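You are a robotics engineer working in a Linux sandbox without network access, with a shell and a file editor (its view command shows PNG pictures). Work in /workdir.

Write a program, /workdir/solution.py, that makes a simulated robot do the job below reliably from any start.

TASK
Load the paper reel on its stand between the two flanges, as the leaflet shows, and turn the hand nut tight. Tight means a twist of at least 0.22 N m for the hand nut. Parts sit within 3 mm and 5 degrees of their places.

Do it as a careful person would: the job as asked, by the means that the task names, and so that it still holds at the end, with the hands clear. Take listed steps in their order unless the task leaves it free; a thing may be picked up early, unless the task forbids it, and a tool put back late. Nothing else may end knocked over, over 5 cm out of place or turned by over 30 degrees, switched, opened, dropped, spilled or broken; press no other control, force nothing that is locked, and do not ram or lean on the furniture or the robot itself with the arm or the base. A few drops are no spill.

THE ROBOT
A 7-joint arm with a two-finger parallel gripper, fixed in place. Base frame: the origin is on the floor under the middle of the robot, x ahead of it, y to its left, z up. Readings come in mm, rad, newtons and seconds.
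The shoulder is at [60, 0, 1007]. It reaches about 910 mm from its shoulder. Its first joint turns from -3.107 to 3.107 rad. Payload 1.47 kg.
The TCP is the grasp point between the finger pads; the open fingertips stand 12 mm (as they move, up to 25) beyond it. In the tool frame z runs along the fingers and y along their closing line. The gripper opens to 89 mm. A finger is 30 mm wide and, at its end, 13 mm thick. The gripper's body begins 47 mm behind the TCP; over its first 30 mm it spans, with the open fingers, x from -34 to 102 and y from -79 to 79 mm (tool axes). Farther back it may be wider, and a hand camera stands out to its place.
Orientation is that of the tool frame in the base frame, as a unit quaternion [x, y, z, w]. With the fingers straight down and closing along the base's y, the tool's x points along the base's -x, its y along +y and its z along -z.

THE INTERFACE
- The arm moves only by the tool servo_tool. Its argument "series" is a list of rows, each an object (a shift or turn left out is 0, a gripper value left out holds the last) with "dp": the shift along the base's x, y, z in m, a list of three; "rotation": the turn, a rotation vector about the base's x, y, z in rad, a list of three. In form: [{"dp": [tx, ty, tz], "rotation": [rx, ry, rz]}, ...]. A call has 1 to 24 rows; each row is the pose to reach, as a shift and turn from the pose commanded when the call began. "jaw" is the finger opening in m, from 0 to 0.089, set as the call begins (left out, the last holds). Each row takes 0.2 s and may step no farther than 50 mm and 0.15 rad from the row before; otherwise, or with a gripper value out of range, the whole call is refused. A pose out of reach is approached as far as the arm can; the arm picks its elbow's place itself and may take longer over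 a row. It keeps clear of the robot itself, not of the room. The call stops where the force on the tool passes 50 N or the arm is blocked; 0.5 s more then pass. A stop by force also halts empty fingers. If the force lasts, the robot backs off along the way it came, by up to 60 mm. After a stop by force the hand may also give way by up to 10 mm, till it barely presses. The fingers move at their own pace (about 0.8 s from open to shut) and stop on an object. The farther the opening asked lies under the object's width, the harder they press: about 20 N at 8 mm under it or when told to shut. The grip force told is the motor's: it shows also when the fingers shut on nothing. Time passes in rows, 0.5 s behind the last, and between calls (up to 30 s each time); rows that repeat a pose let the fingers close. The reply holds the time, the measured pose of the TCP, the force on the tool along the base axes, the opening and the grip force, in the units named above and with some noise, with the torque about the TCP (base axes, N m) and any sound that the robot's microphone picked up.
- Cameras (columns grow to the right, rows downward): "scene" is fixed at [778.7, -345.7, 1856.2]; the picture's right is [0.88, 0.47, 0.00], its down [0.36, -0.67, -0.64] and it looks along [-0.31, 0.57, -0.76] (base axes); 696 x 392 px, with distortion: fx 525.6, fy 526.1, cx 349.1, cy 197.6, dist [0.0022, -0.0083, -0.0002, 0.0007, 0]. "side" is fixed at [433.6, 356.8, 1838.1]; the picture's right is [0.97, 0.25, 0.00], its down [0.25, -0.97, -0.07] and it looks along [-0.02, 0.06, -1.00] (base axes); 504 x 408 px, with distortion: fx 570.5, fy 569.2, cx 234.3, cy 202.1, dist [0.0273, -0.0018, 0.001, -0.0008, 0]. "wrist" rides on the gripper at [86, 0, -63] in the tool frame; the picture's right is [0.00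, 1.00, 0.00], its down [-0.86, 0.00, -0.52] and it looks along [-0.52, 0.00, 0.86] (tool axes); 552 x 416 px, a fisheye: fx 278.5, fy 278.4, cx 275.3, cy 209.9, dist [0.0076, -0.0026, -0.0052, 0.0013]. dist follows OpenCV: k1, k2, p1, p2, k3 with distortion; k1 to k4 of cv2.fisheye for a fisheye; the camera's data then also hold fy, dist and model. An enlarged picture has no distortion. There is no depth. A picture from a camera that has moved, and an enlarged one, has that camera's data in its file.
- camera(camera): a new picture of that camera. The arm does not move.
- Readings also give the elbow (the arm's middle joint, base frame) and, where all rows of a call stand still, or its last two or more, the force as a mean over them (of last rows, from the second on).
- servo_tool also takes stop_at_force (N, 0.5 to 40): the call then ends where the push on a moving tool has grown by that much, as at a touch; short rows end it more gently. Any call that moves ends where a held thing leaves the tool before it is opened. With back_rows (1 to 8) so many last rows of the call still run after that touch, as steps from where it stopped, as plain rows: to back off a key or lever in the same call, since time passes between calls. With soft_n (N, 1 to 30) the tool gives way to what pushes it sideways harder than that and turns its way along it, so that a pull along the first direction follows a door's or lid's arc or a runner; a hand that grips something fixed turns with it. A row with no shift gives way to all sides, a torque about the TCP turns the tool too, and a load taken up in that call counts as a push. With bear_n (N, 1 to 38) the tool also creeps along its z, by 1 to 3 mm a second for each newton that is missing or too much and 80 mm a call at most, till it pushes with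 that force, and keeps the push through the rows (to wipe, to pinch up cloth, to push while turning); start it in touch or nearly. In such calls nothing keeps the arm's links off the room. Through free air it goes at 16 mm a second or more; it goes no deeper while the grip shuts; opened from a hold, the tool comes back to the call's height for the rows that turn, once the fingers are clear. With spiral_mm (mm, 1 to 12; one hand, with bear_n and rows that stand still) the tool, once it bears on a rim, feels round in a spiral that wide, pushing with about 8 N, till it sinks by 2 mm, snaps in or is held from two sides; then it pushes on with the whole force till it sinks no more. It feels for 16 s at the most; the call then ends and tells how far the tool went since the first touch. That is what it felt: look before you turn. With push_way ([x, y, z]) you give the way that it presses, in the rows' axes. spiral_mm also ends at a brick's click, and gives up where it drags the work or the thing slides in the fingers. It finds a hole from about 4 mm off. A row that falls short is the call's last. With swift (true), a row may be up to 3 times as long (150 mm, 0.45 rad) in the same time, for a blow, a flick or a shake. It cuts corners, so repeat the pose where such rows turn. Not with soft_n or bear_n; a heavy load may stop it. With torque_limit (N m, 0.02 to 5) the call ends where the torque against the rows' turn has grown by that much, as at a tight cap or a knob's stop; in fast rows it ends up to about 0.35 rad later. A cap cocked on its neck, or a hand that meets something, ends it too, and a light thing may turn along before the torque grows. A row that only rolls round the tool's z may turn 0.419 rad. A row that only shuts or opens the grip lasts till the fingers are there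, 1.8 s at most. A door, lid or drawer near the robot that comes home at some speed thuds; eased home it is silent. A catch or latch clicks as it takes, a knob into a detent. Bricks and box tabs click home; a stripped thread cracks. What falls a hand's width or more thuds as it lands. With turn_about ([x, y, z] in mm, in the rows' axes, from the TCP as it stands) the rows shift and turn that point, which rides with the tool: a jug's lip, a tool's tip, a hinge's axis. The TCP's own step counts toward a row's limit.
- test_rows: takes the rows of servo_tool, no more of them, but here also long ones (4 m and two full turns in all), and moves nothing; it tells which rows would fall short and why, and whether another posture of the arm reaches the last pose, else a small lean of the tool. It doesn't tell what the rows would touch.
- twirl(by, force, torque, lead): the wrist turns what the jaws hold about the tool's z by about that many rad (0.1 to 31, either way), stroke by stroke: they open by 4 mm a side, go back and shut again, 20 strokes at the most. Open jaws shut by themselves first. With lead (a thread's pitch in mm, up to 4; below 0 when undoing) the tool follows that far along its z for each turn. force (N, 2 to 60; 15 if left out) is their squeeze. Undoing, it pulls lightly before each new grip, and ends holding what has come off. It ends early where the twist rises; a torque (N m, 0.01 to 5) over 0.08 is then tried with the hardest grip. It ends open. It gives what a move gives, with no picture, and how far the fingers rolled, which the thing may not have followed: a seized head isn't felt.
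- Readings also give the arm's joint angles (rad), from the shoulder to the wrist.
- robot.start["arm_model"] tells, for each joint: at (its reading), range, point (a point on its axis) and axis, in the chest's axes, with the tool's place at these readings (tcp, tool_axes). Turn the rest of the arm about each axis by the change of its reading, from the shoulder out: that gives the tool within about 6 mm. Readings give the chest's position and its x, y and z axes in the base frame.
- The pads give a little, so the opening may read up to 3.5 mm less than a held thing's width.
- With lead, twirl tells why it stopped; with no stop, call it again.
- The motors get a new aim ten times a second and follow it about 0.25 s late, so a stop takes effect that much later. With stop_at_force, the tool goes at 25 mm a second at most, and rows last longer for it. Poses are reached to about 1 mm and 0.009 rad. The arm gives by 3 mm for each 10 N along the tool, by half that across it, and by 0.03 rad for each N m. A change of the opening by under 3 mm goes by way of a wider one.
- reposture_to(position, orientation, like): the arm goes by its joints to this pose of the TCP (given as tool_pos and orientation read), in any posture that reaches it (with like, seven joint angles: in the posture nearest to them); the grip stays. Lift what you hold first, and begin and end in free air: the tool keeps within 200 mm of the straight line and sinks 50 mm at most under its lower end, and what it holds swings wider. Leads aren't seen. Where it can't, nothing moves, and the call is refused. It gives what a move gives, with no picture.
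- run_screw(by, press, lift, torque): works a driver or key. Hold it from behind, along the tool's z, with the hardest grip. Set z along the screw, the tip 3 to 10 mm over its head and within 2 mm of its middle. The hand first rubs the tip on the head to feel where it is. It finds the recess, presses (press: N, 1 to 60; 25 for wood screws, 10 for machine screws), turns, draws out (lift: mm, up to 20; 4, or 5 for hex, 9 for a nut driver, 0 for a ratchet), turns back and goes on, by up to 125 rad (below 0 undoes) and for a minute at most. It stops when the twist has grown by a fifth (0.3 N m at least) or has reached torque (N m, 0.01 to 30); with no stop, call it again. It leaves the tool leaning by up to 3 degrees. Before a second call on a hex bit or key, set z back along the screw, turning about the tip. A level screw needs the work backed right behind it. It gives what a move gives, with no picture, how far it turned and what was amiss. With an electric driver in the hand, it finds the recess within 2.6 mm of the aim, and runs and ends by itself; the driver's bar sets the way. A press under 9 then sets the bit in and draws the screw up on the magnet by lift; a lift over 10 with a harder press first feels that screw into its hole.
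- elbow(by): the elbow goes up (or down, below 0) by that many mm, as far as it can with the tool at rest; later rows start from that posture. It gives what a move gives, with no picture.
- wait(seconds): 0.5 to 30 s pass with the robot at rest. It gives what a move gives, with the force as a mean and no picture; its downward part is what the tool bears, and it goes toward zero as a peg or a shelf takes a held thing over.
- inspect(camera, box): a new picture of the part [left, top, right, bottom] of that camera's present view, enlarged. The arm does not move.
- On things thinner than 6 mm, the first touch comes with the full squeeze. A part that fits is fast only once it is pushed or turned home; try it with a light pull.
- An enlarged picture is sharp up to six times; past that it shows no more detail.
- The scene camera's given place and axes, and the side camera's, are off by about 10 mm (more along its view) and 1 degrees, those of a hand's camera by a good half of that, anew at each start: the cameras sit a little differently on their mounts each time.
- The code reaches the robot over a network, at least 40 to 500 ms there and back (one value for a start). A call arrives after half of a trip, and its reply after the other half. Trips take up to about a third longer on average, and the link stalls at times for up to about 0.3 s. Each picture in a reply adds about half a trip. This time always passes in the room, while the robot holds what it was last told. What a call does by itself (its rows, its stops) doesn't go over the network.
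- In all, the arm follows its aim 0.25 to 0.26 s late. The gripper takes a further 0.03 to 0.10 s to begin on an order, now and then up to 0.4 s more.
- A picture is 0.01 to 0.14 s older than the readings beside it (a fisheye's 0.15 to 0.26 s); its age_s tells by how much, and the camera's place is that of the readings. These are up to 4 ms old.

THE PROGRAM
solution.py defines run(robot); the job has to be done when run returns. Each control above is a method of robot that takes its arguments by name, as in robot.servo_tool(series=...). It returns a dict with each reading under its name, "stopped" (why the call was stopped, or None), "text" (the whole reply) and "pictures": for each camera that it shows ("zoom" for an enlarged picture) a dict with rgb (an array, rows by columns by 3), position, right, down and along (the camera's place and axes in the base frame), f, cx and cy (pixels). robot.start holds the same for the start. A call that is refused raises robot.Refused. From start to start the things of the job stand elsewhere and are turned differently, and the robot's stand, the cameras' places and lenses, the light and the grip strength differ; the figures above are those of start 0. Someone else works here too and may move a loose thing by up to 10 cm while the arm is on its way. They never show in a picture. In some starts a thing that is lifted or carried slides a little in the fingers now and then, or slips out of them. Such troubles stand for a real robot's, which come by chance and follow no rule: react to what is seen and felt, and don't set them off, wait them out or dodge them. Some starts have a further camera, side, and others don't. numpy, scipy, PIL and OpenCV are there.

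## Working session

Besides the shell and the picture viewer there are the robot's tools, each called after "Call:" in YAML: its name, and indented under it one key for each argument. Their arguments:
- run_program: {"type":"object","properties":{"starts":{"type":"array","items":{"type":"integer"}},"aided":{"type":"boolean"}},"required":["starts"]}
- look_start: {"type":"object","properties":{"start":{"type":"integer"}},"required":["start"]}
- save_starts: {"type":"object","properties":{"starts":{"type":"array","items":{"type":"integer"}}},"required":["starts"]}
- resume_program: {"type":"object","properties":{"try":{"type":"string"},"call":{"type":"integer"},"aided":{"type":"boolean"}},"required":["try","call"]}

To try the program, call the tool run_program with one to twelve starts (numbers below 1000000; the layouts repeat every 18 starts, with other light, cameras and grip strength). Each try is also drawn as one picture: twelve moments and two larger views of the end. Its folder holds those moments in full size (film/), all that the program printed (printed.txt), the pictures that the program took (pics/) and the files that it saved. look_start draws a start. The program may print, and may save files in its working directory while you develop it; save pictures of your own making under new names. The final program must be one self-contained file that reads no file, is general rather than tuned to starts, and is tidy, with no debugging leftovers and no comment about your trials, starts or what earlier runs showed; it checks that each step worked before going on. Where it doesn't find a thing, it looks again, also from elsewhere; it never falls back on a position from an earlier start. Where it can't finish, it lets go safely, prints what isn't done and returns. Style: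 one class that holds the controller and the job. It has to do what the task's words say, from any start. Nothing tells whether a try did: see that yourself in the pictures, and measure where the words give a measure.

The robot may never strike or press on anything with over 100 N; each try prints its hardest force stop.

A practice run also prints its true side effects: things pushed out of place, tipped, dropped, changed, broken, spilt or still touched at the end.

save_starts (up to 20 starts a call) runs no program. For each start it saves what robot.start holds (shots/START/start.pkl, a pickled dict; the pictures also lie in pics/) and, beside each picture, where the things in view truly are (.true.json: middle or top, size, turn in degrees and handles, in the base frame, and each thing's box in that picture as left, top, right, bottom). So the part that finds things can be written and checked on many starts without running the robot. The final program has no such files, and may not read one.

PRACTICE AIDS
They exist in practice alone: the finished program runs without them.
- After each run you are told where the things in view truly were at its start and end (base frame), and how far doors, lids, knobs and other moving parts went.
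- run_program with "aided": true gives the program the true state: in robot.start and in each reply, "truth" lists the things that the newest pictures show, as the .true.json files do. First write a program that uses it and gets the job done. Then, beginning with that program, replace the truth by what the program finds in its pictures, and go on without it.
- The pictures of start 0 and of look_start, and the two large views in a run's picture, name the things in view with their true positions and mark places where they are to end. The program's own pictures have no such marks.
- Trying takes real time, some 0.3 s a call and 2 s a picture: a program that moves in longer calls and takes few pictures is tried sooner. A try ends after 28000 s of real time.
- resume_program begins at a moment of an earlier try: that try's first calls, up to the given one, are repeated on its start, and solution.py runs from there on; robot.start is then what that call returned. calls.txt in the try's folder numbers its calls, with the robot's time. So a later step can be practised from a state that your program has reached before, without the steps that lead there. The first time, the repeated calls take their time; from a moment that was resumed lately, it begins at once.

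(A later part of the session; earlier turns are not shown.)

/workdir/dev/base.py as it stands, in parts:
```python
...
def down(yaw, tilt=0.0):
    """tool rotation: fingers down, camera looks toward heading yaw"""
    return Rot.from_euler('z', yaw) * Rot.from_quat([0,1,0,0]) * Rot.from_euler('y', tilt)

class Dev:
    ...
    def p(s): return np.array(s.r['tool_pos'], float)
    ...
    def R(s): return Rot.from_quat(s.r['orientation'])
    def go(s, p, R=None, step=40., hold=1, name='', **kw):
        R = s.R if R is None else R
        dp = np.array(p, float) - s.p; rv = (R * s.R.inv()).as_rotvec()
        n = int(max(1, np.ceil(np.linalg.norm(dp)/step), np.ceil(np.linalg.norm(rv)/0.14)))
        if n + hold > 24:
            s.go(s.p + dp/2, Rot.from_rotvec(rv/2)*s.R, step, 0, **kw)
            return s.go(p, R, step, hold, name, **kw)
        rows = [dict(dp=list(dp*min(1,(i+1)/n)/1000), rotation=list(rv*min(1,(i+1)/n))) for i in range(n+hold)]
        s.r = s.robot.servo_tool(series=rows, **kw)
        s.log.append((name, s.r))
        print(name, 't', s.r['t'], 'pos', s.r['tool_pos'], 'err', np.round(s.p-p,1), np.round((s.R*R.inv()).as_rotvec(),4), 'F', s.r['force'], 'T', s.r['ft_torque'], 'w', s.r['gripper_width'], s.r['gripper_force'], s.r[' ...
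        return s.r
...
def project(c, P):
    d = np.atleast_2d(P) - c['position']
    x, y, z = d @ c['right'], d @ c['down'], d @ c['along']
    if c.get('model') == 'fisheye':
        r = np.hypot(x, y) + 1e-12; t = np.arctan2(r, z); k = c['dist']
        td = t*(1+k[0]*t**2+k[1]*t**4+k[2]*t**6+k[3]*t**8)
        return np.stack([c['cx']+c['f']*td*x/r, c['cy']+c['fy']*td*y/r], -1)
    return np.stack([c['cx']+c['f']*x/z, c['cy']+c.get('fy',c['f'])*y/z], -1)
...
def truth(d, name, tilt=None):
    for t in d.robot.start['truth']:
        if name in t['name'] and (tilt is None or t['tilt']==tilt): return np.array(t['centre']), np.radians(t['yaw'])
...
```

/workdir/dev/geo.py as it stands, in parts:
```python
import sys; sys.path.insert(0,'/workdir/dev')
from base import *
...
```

Call:
run_program:
  starts: [14,0]
  aided: true

```text
start 14: the program crashed; ended at 534 s after 342 calls; force stops 6, the hardest at 81 N; side effects: none; picture: runs/008_start14/film.png
truly, at the start (base frame, mm): bronze bush middle [314.0, 304.0, 747.0], turned 29.0 degrees; hardboard flange middle [268.0, 469.0, 761.0], turned 138.0 degrees; paper reel middle [382.0, 600.0, 770.0], turned 39.0 degrees; hardboard flange middle [481.0, 242.0, 761.0], turned -56.0 degrees; brake collar middle [605.0, 358.0, 748.0], turned 104.0 degrees; hand nut middle [623.0, 458.0, 752.0], turned 138.0 degrees
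truly, at the end (base frame, mm): bronze bush middle [314.0, 304.0, 747.0], turned 29.0 degrees; hardboard flange middle [394.0, 508.0, 761.0], turned -150.0 degrees; paper reel middle [408.0, 667.0, 770.0], turned 41.0 degrees; hardboard flange middle [481.0, 242.0, 761.0], turned -56.0 degrees; brake collar middle [605.0, 358.0, 748.0], turned 104.0 degrees; hand nut middle [623.0, 458.0, 752.0], turned 138.0 degrees; leaflet middle [603.0, 726.0, 873.0], turned -35.0 degrees
0 762 [(49.4, -0.03, 0.0, 0.0), (50.1, 0.16, 0.0, -49.7), (50.0, 1.78, -6.5, -6.9), (49.7, 2.01, -4.7, -4.7)] [279.0, 472.0, 761.0] 165.0 0.0
0 766 [(46.7, 2.55, -1.5, -1.5), (48.0, 0.38, -5.4, -5.4), (47.9, 0.24, -4.9, -5.8), (47.3, 0.78, -4.1, -47.3)] [282.0, 462.0, 761.0] -169.0 0.1
0 771 [(43.8, 2.31, -0.4, -43.6), (44.4, 2.24, -4.1, -44.4), (44.8, 0.54, -3.2, -4.6), (44.8, 0.27, -44.6, -44.6)] [313.0, 463.0, 761.0] -142.0 0.0
0.2 762 [(48.3, 1.31, -3.6, -48.3), (49.6, 0.22, -6.7, -49.6), (49.8, 0.48, -6.2, -49.7), (49.8, 0.35, -6.8, -49.8)] [314.0, 461.0, 761.0] -139.0 0.1
0.2 766 [(46.9, 0.06, -4.3, -46.7), (47.0, 0.29, -5.1, -47.0), (47.6, 0.07, -7.0, -47.6), (47.1, 0.22, -5.5, -47.0)] [311.0, 468.0, 761.0] -131.0 0.1
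0.2 771 [(45.0, 0.48, -45.0, -45.0), (44.3, 1.89, -44.3, -44.3), (44.4, 0.52, -44.4, -44.4), (43.9, 0.21, -43.9, -43.9)] [325.0, 472.0, 761.0] -139.0 0.1
0.4 762 [(49.3, 0.17, 0.0, 0.0), (48.8, 2.38, -4.9, -48.8), (49.0, 2.78, -4.0, -49.0), (49.3, 0.21, 0.0, 0.0)] [326.0, 481.0, 761.0] -140.0 0.1
0.4 766 [(47.5, 0.54, -6.0, -47.1), (46.7, 0.38, -5.5, -46.7), (47.0, -0.1, -3.3, -47.0), (47.0, 0.13, -46.9, -46.9)] [358.0, 504.0, 761.0] -140.0 0.0
0.4 771 [(44.5, 2.0, -44.4, -44.4), (43.8, 2.12, -43.6, -43.6), (44.4, 0.42, -44.4, -44.4), (44.0, 2.08, -43.8, -43.8)] [372.0, 513.0, 761.0] -132.0 0.0
0.66 762 [(49.8, 0.3, 0.0, -49.7), (49.1, 0.16, 0.0, 0.0), (48.0, 7.64, -0.5, -6.9), (42.6, 21.74, 6.0, 6.0)] [388.0, 504.0, 761.0] -141.0 0.0
Traceback (most recent call last):
  File "solution.py", line 78, in run
    go(P, R, jaw=0.0, hold=5); w0=d.r['gripper_width']; f0=d.r['mean force'][2]
                                                           ~~~^^^^^^^^^^^^^^
KeyError: 'mean force'

start 0: the program ran to its end; ended at 776 s after 398 calls; force stops 0; side effects: none; picture: runs/008_start0/film.png
truly, at the start (base frame, mm): bronze bush middle [243.0, 387.0, 747.0], turned -139.0 degrees; hardboard flange middle [195.0, 532.0, 761.0], turned -41.0 degrees; paper reel middle [387.0, 609.0, 770.0], turned 121.0 degrees; hardboard flange middle [533.0, 251.0, 761.0], turned -55.0 degrees; brake collar middle [544.0, 526.0, 748.0], turned 60.0 degrees; hand nut middle [644.0, 397.0, 752.0], turned 133.0 degrees
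truly, at the end (base frame, mm): bronze bush middle [243.0, 387.0, 747.0], turned -139.0 degrees; hardboard flange middle [198.0, 663.0, 761.0], turned 32.0 degrees; paper reel middle [388.0, 609.0, 770.0], turned 122.0 degrees; hardboard flange middle [533.0, 251.0, 761.0], turned -55.0 degrees; brake collar middle [544.0, 526.0, 748.0], turned 60.0 degrees; hand nut middle [644.0, 397.0, 752.0], turned 133.0 degrees
0 762 [(50.2, 2.11, -5.2, -50.2), (48.8, 2.02, 0.0, -2.8), (49.9, 0.14, -4.2, -4.9), (50.3, 0.33, 0.0, -7.4)] [195.0, 526.0, 761.0] -30.0 0.0
0 766 [(46.1, 2.09, 0.0, 0.0), (47.8, 0.61, -5.1, -5.1), (47.5, 0.12, -3.9, -3.9), (47.7, 2.37, -4.4, -7.7)] [197.0, 527.0, 761.0] -5.0 0.1
0 771 [(43.8, 2.26, -0.9, -0.9), (45.2, 2.22, -4.0, -5.3), (44.5, 0.31, -4.2, -44.5), (45.5, 0.09, -45.5, -45.5)] [209.0, 542.0, 761.0] 16.0 0.1
0.2 762 [(49.9, 0.34, -0.8, -1.2), (49.4, 2.19, -5.6, -49.4), (48.5, 2.51, -3.7, -48.5), (49.3, 0.24, 0.0, 0.0)] [208.0, 549.0, 761.0] 19.0 0.2
0.2 766 [(46.8, 0.97, -5.1, -46.8), (47.3, 2.14, -5.4, -47.2), (47.0, 1.77, -5.1, -47.0), (46.9, 2.18, -2.8, -46.8)] [203.0, 548.0, 761.0] 25.0 0.1
0.2 771 [(43.5, 1.88, -43.5, -43.5), (43.5, 2.06, -43.5, -43.5), (44.7, 0.31, -44.7, -44.7), (44.4, 0.38, -44.2, -44.2)] [211.0, 558.0, 761.0] 28.0 0.0
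0.4 762 [(49.0, 1.8, -0.7, -1.1), (49.2, 0.05, 0.0, 0.0), (48.7, 2.89, -4.9, -48.7), (49.1, 0.28, -7.1, -49.1)] [207.0, 565.0, 761.0] 29.0 0.0
0.4 766 [(46.7, 2.4, -4.9, -46.7), (46.1, 1.84, -4.9, -46.1), (47.1, 2.92, -4.7, -47.1), (46.6, 2.14, -5.9, -46.6)] [202.0, 580.0, 761.0] 55.0 0.0
0.4 771 [(43.8, 0.79, -43.8, -43.8), (43.9, 0.47, -43.4, -43.4), (44.2, 2.04, -44.1, -44.1), (43.2, 1.57, -42.2, -43.1)] [193.0, 611.0, 761.0] 56.0 0.0
0.66 762 [(49.6, 0.26, -0.4, -0.4), (49.1, 0.47, 0.0, 0.0), (50.0, 2.33, -10.0, -49.9), (49.2, 2.03, 0.0, 0.0)] [193.0, 619.0, 761.0] 51.0 0.1
0.66 766 [(47.2, 1.37, -3.4, -38.9), (45.9, 3.31, -5.3, -45.9), (48.2, 1.86, -4.6, -48.1), (46.4, 2.92, -6.6, -46.1)] [194.0, 627.0, 761.0] 33.0 0.0
0.66 771 [(43.4, 1.82, -5.7, -43.3), (44.5, -0.19, -4.4, -44.5), (43.4, 2.34, -5.8, -43.2), (42.4, 2.9, -5.5, -42.3)] [198.0, 663.0, 761.0] 32.0 0.0
```

```bash
cd /workdir; cat dev/base.py > solution.py; cat >> solution.py <<'E'
import io, contextlib
def run(robot):
    d = Dev(robot)
    def go(*a, **k):
        with contextlib.redirect_stdout(io.StringIO()): d.go(*a, **k)
    def fl():
        r = robot.camera(camera='wrist'); return [t for t in r['truth'] if 'flange' in t['name'] and t['tilt']<90][0]
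    C,_ = truth(d,'flange',180); R=down(-2.0)
    go([C[0],C[1],1000], R); go([C[0],C[1],830], R, jaw=0.06); go([C[0],C[1],801], R, hold=2, step=10)
    go(d.p, R, jaw=0.034, hold=5)
    for k in range(8):
        d.r=robot.servo_tool(series=[dict(dp=[0,0,-0.0015])]*4); print('push',d.r['tool_pos'],d.r.get('mean force'),d.r['gripper_width'],d.r['gripper_force'])
        if d.r['force'][2]>28: break
    go(d.p+[0,0,3], R, jaw=0.06, hold=3); go([C[0],C[1],1000], R)
    C0,_ = truth(d,'flange',0)
    Y0 = np.arctan2(C0[1],C0[0]-60)-np.pi
    go([C0[0],C0[1],1000], down(Y0), name='home'); t=fl()
    tilt=0.3; zc=762
    for jaw in (0.0,0.046):
        for dy in np.radians(np.arange(0,48,3)):
            C = np.array(t['centre']); y=Y0+dy+np.radians(t['yaw']+41); R = down(y,tilt)
            low = -R.apply([-13,0,24])[2]+1
            P = np.array([C[0],C[1],0]) - R.apply([-7,0,17]); P[2] = zc+low
            go(P+[0,0,25], R, hold=2, jaw=0.066)
            go(P, R, hold=2, step=12)
            go(P, R, jaw=jaw, hold=5); w0=d.r['gripper_width']; f0=d.r['mean force'][2]; g=d.r['gripper_force']; z=d.p[2]
            go(P+[0,0,6], R, step=2, hold=3); w1=d.r['gripper_width']; f1=d.r['mean force'][2]
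            a=R.apply([0,1,0])*0.01; b=np.cross(a,[0,0,1])
            rows=[dict(dp=list(v)) for v in (a,a,0*a,0*a,b,b,0*a,0*a)*2]
            d.r=robot.servo_tool(series=rows); w2=d.r['gripper_width']
            Q=P+C0-C; Q[2]=P[2]+6
            go(Q,R,step=3)
            if w2>w0-1: go(d.p+[0,0,-6], R, step=3, hold=0, stop_at_force=4)
            go(d.p, R, jaw=0.066, hold=2)
            go(d.p+[0,0,25], R)
            y0=t['yaw']; t=fl()
            print(jaw, 'rel', round((y0-np.degrees(y))%360), 'z',z,'w',w0,'g',g,'f',f0,f1,'dw',round(w1-w0,1),round(w2-w0,1),t['centre'],t['yaw']-y0)
E
```

```text
(no output)
```

Call:
run_program:
  starts: [0]
  aided: true

```text
start 0: the program ran to its end; ended at 590 s after 317 calls; force stops 0; side effects: none; picture: runs/009_start0/film.png
truly, at the start (base frame, mm): bronze bush middle [243.0, 387.0, 747.0], turned -139.0 degrees; hardboard flange middle [195.0, 532.0, 761.0], turned -41.0 degrees; paper reel middle [387.0, 609.0, 770.0], turned 121.0 degrees; hardboard flange middle [533.0, 251.0, 761.0], turned -55.0 degrees; brake collar middle [544.0, 526.0, 748.0], turned 60.0 degrees; hand nut middle [644.0, 397.0, 752.0], turned 133.0 degrees
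truly, at the end (base frame, mm): bronze bush middle [243.0, 387.0, 747.0], turned -139.0 degrees; hardboard flange middle [193.0, 535.0, 761.0], turned -43.0 degrees; paper reel middle [387.0, 609.0, 770.0], turned 121.0 degrees; hardboard flange middle [517.0, 339.0, 761.0], turned -60.0 degrees; brake collar middle [544.0, 526.0, 748.0], turned 60.0 degrees; hand nut middle [644.0, 397.0, 752.0], turned 133.0 degrees
.43 dw -3.4 -3.4 [196.0, 534.0, 761.0] 0.0
0.0 rel 54 z 789.8 w 49.3 g 20.0 f 0.21 -2.02 dw 0.0 0.0 [194.0, 532.0, 761.0] 0.0
0.0 rel 51 z 790.0 w 49.0 g 19.6 f 0.18 -1.77 dw 0.0 0.0 [195.0, 533.0, 761.0] 0.0
0.0 rel 48 z 790.1 w 48.7 g 20.0 f 0.35 -1.76 dw -0.5 -0.5 [196.0, 533.0, 761.0] -1.0
0.0 rel 45 z 791.1 w 48.5 g 19.6 f 2.26 -0.53 dw -2.3 -2.3 [195.0, 534.0, 761.0] 1.0
0.0 rel 42 z 791.7 w 48.5 g 19.2 f 2.18 0.01 dw -1.5 -2.6 [195.0, 535.0, 761.0] 4.0
0.0 rel 39 z 790.2 w 49.7 g 19.6 f 0.6 0.02 dw -3.4 -4.6 [194.0, 536.0, 761.0] 0.0
0.0 rel 36 z 790.7 w 48.8 g 19.2 f 1.79 0.24 dw -2.8 -4.1 [194.0, 537.0, 761.0] -4.0
0.0 rel 33 z 789.8 w 49.6 g 19.4 f 0.47 -1.79 dw -0.8 -0.8 [195.0, 532.0, 761.0] -2.0
0.0 rel 30 z 789.1 w 49.0 g 19.6 f 0.16 -2.09 dw 0.0 -5.3 [195.0, 534.0, 761.0] 1.0
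0.0 rel 27 z 790.4 w 48.8 g 20.0 f 0.45 -1.91 dw -0.3 -0.3 [195.0, 533.0, 761.0] 1.0
0.0 rel 24 z 789.2 w 49.1 g 19.5 f 0.06 -1.81 dw 0.0 0.0 [196.0, 533.0, 761.0] 0.0
0.0 rel 21 z 790.0 w 49.1 g 19.8 f 1.9 -2.16 dw 0.0 0.0 [195.0, 531.0, 761.0] 0.0
0.0 rel 18 z 790.4 w 49.5 g 19.1 f 0.2 -1.85 dw -2.9 -5.3 [195.0, 535.0, 761.0] 2.0
0.046 rel 63 z 790.9 w 49.5 g 5.9 f 0.48 0.06 dw -3.5 -3.5 [195.0, 534.0, 761.0] 1.0
0.046 rel 60 z 789.8 w 49.9 g 7.3 f 2.03 -0.53 dw -2.4 -4.7 [196.0, 533.0, 761.0] -4.0
0.046 rel 57 z 789.1 w 50.0 g 7.5 f 0.3 -2.09 dw -1.2 -1.2 [196.0, 532.0, 761.0] -2.0
0.046 rel 54 z 790.2 w 49.1 g 6.4 f 0.1 -1.96 dw 0.0 0.0 [195.0, 532.0, 761.0] 1.0
0.046 rel 51 z 790.6 w 48.8 g 5.4 f 0.82 0.13 dw -2.3 -2.9 [196.0, 537.0, 761.0] 0.0
0.046 rel 48 z 790.1 w 49.4 g 5.7 f 0.03 -2.25 dw 0.0 0.0 [195.0, 533.0, 761.0] 0.0
0.046 rel 45 z 790.7 w 48.8 g 5.9 f 1.94 0.11 dw -2.7 -3.0 [196.0, 536.0, 761.0] 1.0
0.046 rel 42 z 790.4 w 49.0 g 6.0 f 0.48 -0.62 dw -3.1 -3.1 [195.0, 538.0, 761.0] 3.0
0.046 rel 39 z 790.0 w 49.0 g 7.5 f 1.79 -0.5 dw -1.7 -2.3 [194.0, 537.0, 761.0] 1.0
0.046 rel 36 z 789.4 w 49.8 g 7.9 f 2.27 -0.29 dw -3.3 -3.6 [192.0, 539.0, 761.0] -5.0
0.046 rel 33 z 790.7 w 48.7 g 6.3 f 0.19 -0.25 dw -3.2 -3.2 [193.0, 544.0, 761.0] 4.0
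0.046 rel 30 z 789.9 w 48.9 g 6.0 f 0.74 -2.02 dw 0.0 0.0 [195.0, 531.0, 761.0] -1.0
0.046 rel 27 z 789.7 w 49.4 g 8.1 f -0.22 -2.09 dw 0.0 0.0 [196.0, 533.0, 761.0] -1.0
0.046 rel 24 z 789.5 w 49.3 g 6.8 f 0.09 -2.04 dw 0.0 0.0 [195.0, 532.0, 761.0] 0.0
0.046 rel 21 z 789.8 w 49.4 g 8.3 f 0.01 -1.97 dw 0.0 0.0 [196.0, 533.0, 761.0] 0.0
0.046 rel 18 z 790.9 w 48.5 g 7.0 f 0.74 -0.56 dw -2.8 -2.8 [193.0, 535.0, 761.0] 3.0
```

```bash
cd /workdir/runs/009_start0; head -12 printed.txt
```

```text
push [532.4, 253.3, 799.2] [0.17, -0.36, -0.33] 34.0 0.1
push [533.1, 252.7, 797.4] [-0.27, 0.06, -0.21] 34.0 0.1
push [532.2, 252.2, 796.4] [0.36, 0.32, -0.11] 34.0 0.0
push [532.1, 252.1, 794.2] [-0.19, -0.02, 0.1] 34.0 0.1
push [532.1, 252.2, 793.3] [0.2, -0.14, -0.2] 34.0 0.0
push [532.7, 252.6, 792.3] [-0.05, 0.09, -0.09] 34.0 0.0
push [533.0, 252.6, 790.6] [0.02, 0.06, 0.39] 34.0 0.1
push [533.2, 252.3, 789.4] [-0.15, -0.81, 1.46] 34.0 0.0
0.0 rel 63 z 790.3 w 49.3 g 19.4 f 0.26 -0.15 dw -2.5 -4.7 [196.0, 534.0, 761.0] -1.0
0.0 rel 60 z 790.1 w 49.3 g 19.5 f 2.32 -0.97 dw -2.1 -3.6 [195.0, 535.0, 761.0] -4.0
0.0 rel 57 z 790.6 w 48.7 g 19.7 f 0.02 -0.43 dw -3.4 -3.4 [196.0, 534.0, 761.0] 0.0
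0.0 rel 54 z 789.8 w 49.3 g 20.0 f 0.21 -2.02 dw 0.0 0.0 [194.0, 532.0, 761.0] 0.0
```

View /workdir/runs/009_start0/film.png

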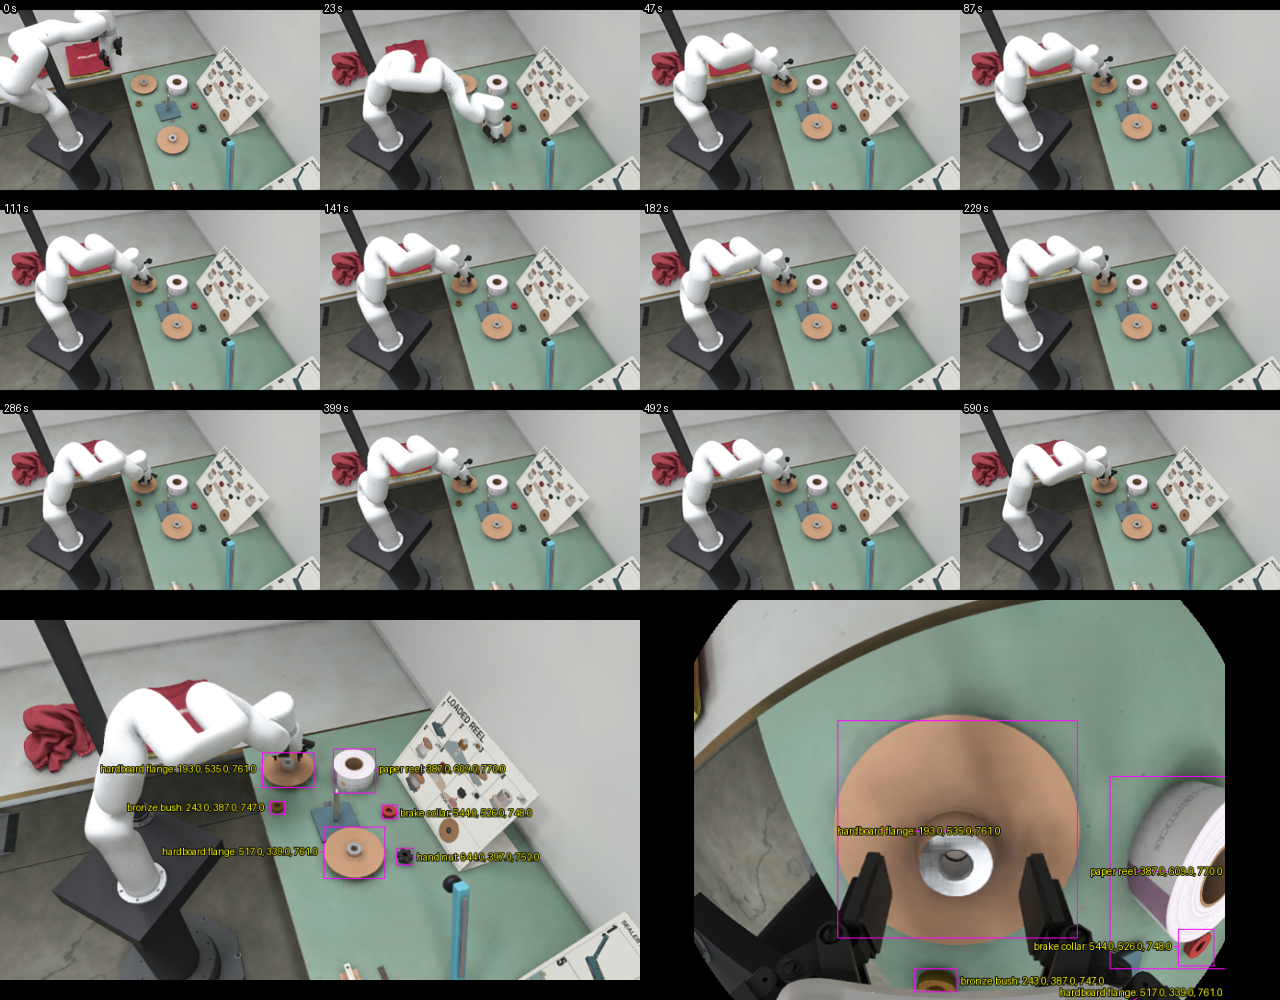

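```bash
cd /workdir; cat dev/base.py > solution.py; cat >> solution.py <<'E'
import io, contextlib
def run(robot):
    d = Dev(robot)
    def go(*a, **k):
        with contextlib.redirect_stdout(io.StringIO()): d.go(*a, **k)
    def fl(up=False):
        r = robot.camera(camera='wrist'); return [t for t in r['truth'] if 'flange' in t['name'] and (t['tilt']>90)==up][0]
    C,_ = truth(d,'flange',180); R=down(-2.0)
    go([C[0],C[1],1000], R); go([C[0],C[1],880], R, jaw=0.06); C=fl(True)['centre']
    go([C[0],C[1],880], R);  go([C[0],C[1],801], R, hold=2, step=10,stop_at_force=5)
    go(d.p, R, jaw=0.037, hold=5)
    for k in range(8):
        d.r=robot.servo_tool(series=[dict(dp=[0,0,-0.0015])]*4); print('push',d.r['tool_pos'],d.r.get('mean force'),d.r['gripper_width'],d.r['gripper_force'])
        if d.r['force'][2]>28: break
    go(d.p+[0,0,3], R, jaw=0.06, hold=3); go([C[0],C[1],1000], R)
    C0,_ = truth(d,'flange',0)
    Y0 = np.arctan2(C0[1],C0[0]-60)-np.pi
    go([C0[0],C0[1],1000], down(Y0), name='home'); t=fl()
    for tilt in (0,0.35,0.7):
        for rel in np.arange(0,26,3.2):
            C = np.array(t['centre']); y=np.radians(t['yaw']-rel); y+=np.round((Y0-y)/(2*np.pi/14))*2*np.pi/14; R = down(y,tilt)
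            low = -R.apply([-13,0,24])[2]+1 if tilt else 25
            P = np.array([C[0],C[1],0]) - R.apply([-7 if tilt else 0,0,17]); P[2] = 760+low
            go(P+[0,0,25], R, hold=2, jaw=0.056)
            go(P+[0,0,5], R, hold=2, step=10)
            go(P-[0,0,6], R, hold=0, step=1.5, stop_at_force=2.5); zt=d.p[2]
            d.r=robot.servo_tool(series=[dict(dp=[0,0,0])]*5,jaw=0.0); w0=d.r['gripper_width']; f0=d.r['mean force'][2]; g=d.r['gripper_force']; z=d.p[2]
            go(d.p+[0,0,6], R, step=2, hold=3); w1=d.r['gripper_width']; f1=d.r['mean force'][2]
            a=R.apply([0,1,0])*0.01; b=np.cross(a,[0,0,1])
            rows=[dict(dp=list(v)) for v in (a,a,0*a,0*a,b,b,0*a,0*a)*2]
            d.r=robot.servo_tool(series=rows); w2=d.r['gripper_width']
            Q=P+C0-C; Q[2]=d.p[2]
            go(Q,R,step=3)
            if w2>w0-1: go(d.p+[0,0,-6], R, step=3, hold=0, stop_at_force=4)
            go(d.p, R, jaw=0.066, hold=2)
            go(d.p+[0,0,25], R)
            y0=t['yaw']; t=fl()
            print(tilt, 'rel', round(rel), 'z',round(zt-P[2],1),round(z-P[2],1),'w',w0,'g',g,'f',f0,f1,'dw',round(w1-w0,1),round(w2-w0,1),t['centre'],t['yaw']-y0)
E
```

```text
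(no output)
```

Call:
run_program:
  starts: [0]
  aided: true

```text
start 0: the program ran to its end; ended at 592 s after 313 calls; force stops 0; side effects: none; picture: runs/010_start0/film.png
truly, at the start (base frame, mm): bronze bush middle [243.0, 387.0, 747.0], turned -139.0 degrees; hardboard flange middle [195.0, 532.0, 761.0], turned -41.0 degrees; paper reel middle [387.0, 609.0, 770.0], turned 121.0 degrees; hardboard flange middle [533.0, 251.0, 761.0], turned -55.0 degrees; brake collar middle [544.0, 526.0, 748.0], turned 60.0 degrees; hand nut middle [644.0, 397.0, 752.0], turned 133.0 degrees
truly, at the end (base frame, mm): bronze bush middle [243.0, 387.0, 747.0], turned -139.0 degrees; hardboard flange middle [196.0, 532.0, 761.0], turned -44.0 degrees; paper reel middle [387.0, 609.0, 770.0], turned 121.0 degrees; hardboard flange middle [534.0, 251.0, 761.0], turned -54.0 degrees; brake collar middle [544.0, 526.0, 748.0], turned 60.0 degrees; hand nut middle [644.0, 397.0, 752.0], turned 133.0 degrees
ush [534.1, 252.1, 792.0] [-0.7, -0.41, 3.77] 39.3 6.0
push [533.9, 252.0, 791.5] [1.03, 0.32, 3.59] 39.3 5.4
push [533.8, 251.7, 790.2] [0.73, -0.02, 4.65] 39.3 5.1
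0 rel 0 z -3.0 -2.1 w 49.5 g 19.8 f 2.17 -1.9 dw 0.0 0.0 [195.0, 534.0, 761.0] 0.0
0 rel 3 z -3.2 -1.9 w 49.8 g 19.9 f 2.18 -2.05 dw 0.0 -2.4 [194.0, 530.0, 761.0] -3.0
0 rel 6 z -3.0 -2.3 w 50.0 g 19.7 f 2.04 -2.18 dw 0.0 0.0 [196.0, 533.0, 761.0] 0.0
0 rel 10 z -3.2 -2.2 w 50.6 g 20.3 f 1.81 -1.84 dw 0.0 0.0 [197.0, 533.0, 761.0] 0.0
0 rel 13 z -3.1 -2.1 w 50.4 g 20.1 f 1.99 -2.11 dw 0.0 0.0 [195.0, 533.0, 761.0] -1.0
0 rel 16 z -3.1 -1.9 w 50.5 g 19.5 f 2.14 -2.4 dw 0.0 0.0 [195.0, 532.0, 761.0] 0.0
0 rel 19 z -3.2 -2.2 w 50.1 g 19.2 f 2.04 -1.67 dw 0.0 0.0 [195.0, 531.0, 761.0] 0.0
0 rel 22 z -3.2 -2.1 w 49.7 g 20.0 f 1.85 -1.9 dw 0.0 0.0 [196.0, 530.0, 761.0] 0.0
0 rel 26 z -3.1 -2.1 w 49.2 g 20.0 f 1.91 -2.16 dw 0.0 0.0 [194.0, 532.0, 761.0] 0.0
0.35 rel 0 z -2.3 -1.2 w 49.2 g 20.3 f 2.21 -2.1 dw 0.0 0.0 [196.0, 531.0, 761.0] -1.0
0.35 rel 3 z -2.3 -1.5 w 49.6 g 19.0 f 1.92 -2.06 dw 0.0 0.0 [195.0, 532.0, 761.0] 0.0
0.35 rel 6 z -2.3 -1.2 w 50.2 g 20.1 f 1.84 -2.04 dw 0.0 0.0 [196.0, 530.0, 761.0] -1.0
0.35 rel 10 z -2.1 -1.2 w 50.5 g 19.9 f 1.99 -1.89 dw -0.4 -0.4 [196.0, 534.0, 761.0] -1.0
0.35 rel 13 z -2.4 -1.5 w 50.1 g 20.1 f 1.88 -2.05 dw 0.0 -3.9 [196.0, 535.0, 761.0] 4.0
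0.35 rel 16 z -2.3 -1.5 w 50.6 g 20.1 f 2.16 -2.25 dw 0.0 0.0 [196.0, 532.0, 761.0] 0.0
0.35 rel 19 z -2.3 -1.4 w 49.9 g 19.8 f 2.17 -2.27 dw 0.0 0.0 [197.0, 535.0, 761.0] 0.0
0.35 rel 22 z -2.5 -1.3 w 49.4 g 19.8 f 1.96 -2.16 dw 0.0 0.0 [196.0, 532.0, 761.0] 0.0
0.35 rel 26 z -2.6 -1.3 w 49.3 g 19.6 f 2.19 -2.04 dw 0.0 0.0 [195.0, 532.0, 761.0] 0.0
0.7 rel 0 z -1.3 -0.5 w 49.2 g 20.0 f 2.02 -2.03 dw 0.0 0.0 [197.0, 533.0, 761.0] 0.0
0.7 rel 3 z -1.3 -0.4 w 49.5 g 19.9 f 1.88 -2.05 dw 0.0 0.0 [194.0, 532.0, 761.0] 0.0
0.7 rel 6 z -1.3 -0.4 w 50.1 g 19.6 f 2.1 -2.12 dw 0.0 0.0 [195.0, 532.0, 761.0] 0.0
0.7 rel 10 z -1.2 -0.7 w 50.5 g 19.7 f 1.9 -2.42 dw 0.0 0.0 [195.0, 532.0, 761.0] 0.0
0.7 rel 13 z -1.1 -0.5 w 50.3 g 19.3 f 2.17 -1.94 dw 0.0 0.0 [196.0, 532.0, 761.0] 0.0
0.7 rel 16 z -1.3 -0.5 w 50.7 g 20.1 f 2.24 -2.01 dw 0.0 0.0 [194.0, 532.0, 761.0] -1.0
0.7 rel 19 z -1.4 -0.6 w 50.0 g 19.8 f 2.14 -1.73 dw 0.0 0.0 [195.0, 532.0, 761.0] 0.0
0.7 rel 22 z -1.3 -0.7 w 49.9 g 19.7 f 1.77 -2.2 dw 0.0 0.0 [194.0, 532.0, 761.0] 1.0
0.7 rel 26 z -1.2 -0.3 w 49.3 g 19.7 f 2.16 -1.96 dw 0.0 0.0 [196.0, 532.0, 761.0] 0.0
```

```bash
cd /workdir/runs/010_start0; head -14 printed.txt
```

```text
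push [533.3, 251.6, 800.8] [-0.79, -0.11, 3.93] 39.3 5.5
push [533.4, 251.7, 799.2] [0.76, 0.27, 3.65] 39.3 5.2
push [533.1, 251.7, 797.1] [0.95, 0.18, 3.79] 39.3 5.1
push [533.2, 251.1, 795.5] [-0.29, 0.5, 4.29] 39.3 6.0
push [533.1, 251.4, 794.1] [0.08, 0.05, 3.91] 39.3 5.0
push [534.1, 252.1, 792.0] [-0.7, -0.41, 3.77] 39.3 6.0
push [533.9, 252.0, 791.5] [1.03, 0.32, 3.59] 39.3 5.4
push [533.8, 251.7, 790.2] [0.73, -0.02, 4.65] 39.3 5.1
0 rel 0 z -3.0 -2.1 w 49.5 g 19.8 f 2.17 -1.9 dw 0.0 0.0 [195.0, 534.0, 761.0] 0.0
0 rel 3 z -3.2 -1.9 w 49.8 g 19.9 f 2.18 -2.05 dw 0.0 -2.4 [194.0, 530.0, 761.0] -3.0
0 rel 6 z -3.0 -2.3 w 50.0 g 19.7 f 2.04 -2.18 dw 0.0 0.0 [196.0, 533.0, 761.0] 0.0
0 rel 10 z -3.2 -2.2 w 50.6 g 20.3 f 1.81 -1.84 dw 0.0 0.0 [197.0, 533.0, 761.0] 0.0
0 rel 13 z -3.1 -2.1 w 50.4 g 20.1 f 1.99 -2.11 dw 0.0 0.0 [195.0, 533.0, 761.0] -1.0
0 rel 16 z -3.1 -1.9 w 50.5 g 19.5 f 2.14 -2.4 dw 0.0 0.0 [195.0, 532.0, 761.0] 0.0
```

Call:
save_starts:
  starts: [18,19,20,21,22,23,24,25,26,27,28,29,30,31,32,33,34,35,36,37]

```text
shots/18: start.pkl, pics/000_scene.true.json, pics/000_wrist.true.json, pics/000_side.true.json
shots/19: start.pkl, pics/000_scene.true.json, pics/000_wrist.true.json, pics/000_side.true.json
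shots/20: start.pkl, pics/000_scene.true.json, pics/000_wrist.true.json, pics/000_side.true.json
shots/21: start.pkl, pics/000_scene.true.json, pics/000_wrist.true.json, pics/000_side.true.json
shots/22: start.pkl, pics/000_scene.true.json, pics/000_wrist.true.json, pics/000_side.true.json
shots/23: start.pkl, pics/000_scene.true.json, pics/000_wrist.true.json, pics/000_side.true.json
shots/24: start.pkl, pics/000_scene.true.json, pics/000_wrist.true.json, pics/000_side.true.json
shots/25: start.pkl, pics/000_scene.true.json, pics/000_wrist.true.json, pics/000_side.true.json
shots/26: start.pkl, pics/000_scene.true.json, pics/000_wrist.true.json, pics/000_side.true.json
shots/27: start.pkl, pics/000_scene.true.json, pics/000_wrist.true.json, pics/000_side.true.json
shots/28: start.pkl, pics/000_scene.true.json, pics/000_wrist.true.json, pics/000_side.true.json
shots/29: start.pkl, pics/000_scene.true.json, pics/000_wrist.true.json, pics/000_side.true.json
shots/30: start.pkl, pics/000_scene.true.json, pics/000_wrist.true.json, pics/000_side.true.json
shots/31: start.pkl, pics/000_scene.true.json, pics/000_wrist.true.json, pics/000_side.true.json
shots/32: start.pkl, pics/000_scene.true.json, pics/000_wrist.true.json, pics/000_side.true.json
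shots/33: start.pkl, pics/000_scene.true.json, pics/000_wrist.true.json, pics/000_side.true.json
shots/34: start.pkl, pics/000_scene.true.json, pics/000_wrist.true.json, pics/000_side.true.json
shots/35: start.pkl, pics/000_scene.true.json, pics/000_wrist.true.json, pics/000_side.true.json
shots/36: start.pkl, pics/000_scene.true.json, pics/000_wrist.true.json, pics/000_side.true.json
shots/37: start.pkl, pics/000_scene.true.json, pics/000_wrist.true.json, pics/000_side.true.json
```

```bash
cd /workdir; cat > /tmp/o.py <<'E'
import sys; sys.path.insert(0,'/workdir/dev')
from base import *
import json
def ortho(c,C,half,res,z):
    g=np.arange(-half,half,res); X,Y=np.meshgrid(g+C[0],C[1]-g); P=np.stack([X,Y,0*X+z],-1).reshape(-1,3)
    u=project(c,P).astype(np.float32).reshape(*X.shape,2); u[((P-c['position'])@c['along']).reshape(X.shape)<0]=-9
    return cv2.remap(c['rgb'],u[...,0],u[...,1],cv2.INTER_LINEAR)
ims=[]
for s in range(18,36):
    d=pickle.load(open(f'shots/{s}/start.pkl','rb')); print(s,list(d['pictures']),d['tool_pos'],end='; ')
    for k in ('scene','wrist'):
        im=ortho(d['pictures'][k],(400,300),600,4,760)[:,:,::-1].copy(); cv2.putText(im,str(s),(3,14),0,.5,(0,0,255)); ims.append(im)
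cv2.imwrite('/tmp/a.png',np.vstack([np.hstack(ims[6*i:6*i+6]) for i in range(6)]))
E
python3 /tmp/o.py
```

```text
18 ['scene', 'wrist', 'side'] [173.3, 433.7, 1174.7]; 19 ['scene', 'wrist', 'side'] [93.9, 452.9, 1164.2]; 20 ['scene', 'wrist', 'side'] [280.0, 355.2, 1158.8]; 21 ['scene', 'wrist', 'side'] [99.9, 359.2, 1127.4]; 22 ['scene', 'wrist', 'side'] [357.8, 293.5, 1100.8]; 23 ['scene', 'wrist', 'side'] [158.0, 330.6, 1108.1]; 24 ['scene', 'wrist', 'side'] [198.4, 445.0, 1084.4]; 25 ['scene', 'wrist', 'side'] [132.3, 443.5, 1183.5]; 26 ['scene', 'wrist', 'side'] [303.7, 102.4, 1173.6]; 27 ['scene', 'wrist', 'side'] [351.5, 402.0, 1106.7]; 28 ['scene', 'wrist', 'side'] [283.0, 430.3, 1137.4]; 29 ['scene', 'wrist', 'side'] [18.1, 391.3, 1184.5]; 30 ['scene', 'wrist', 'side'] [367.6, 169.9, 1133.1]; 31 ['scene', 'wrist', 'side'] [380.2, 134.6, 1082.3]; 32 ['scene', 'wrist', 'side'] [148.3, 476.3, 1109.8]; 33 ['scene', 'wrist', 'side'] [355.6, 358.3, 1135.1]; 34 ['scene', 'wrist', 'side'] [454.6, 87.9, 1119.6]; 35 ['scene', 'wrist', 'side'] [357.3, 294.3, 1110.1]; 
```

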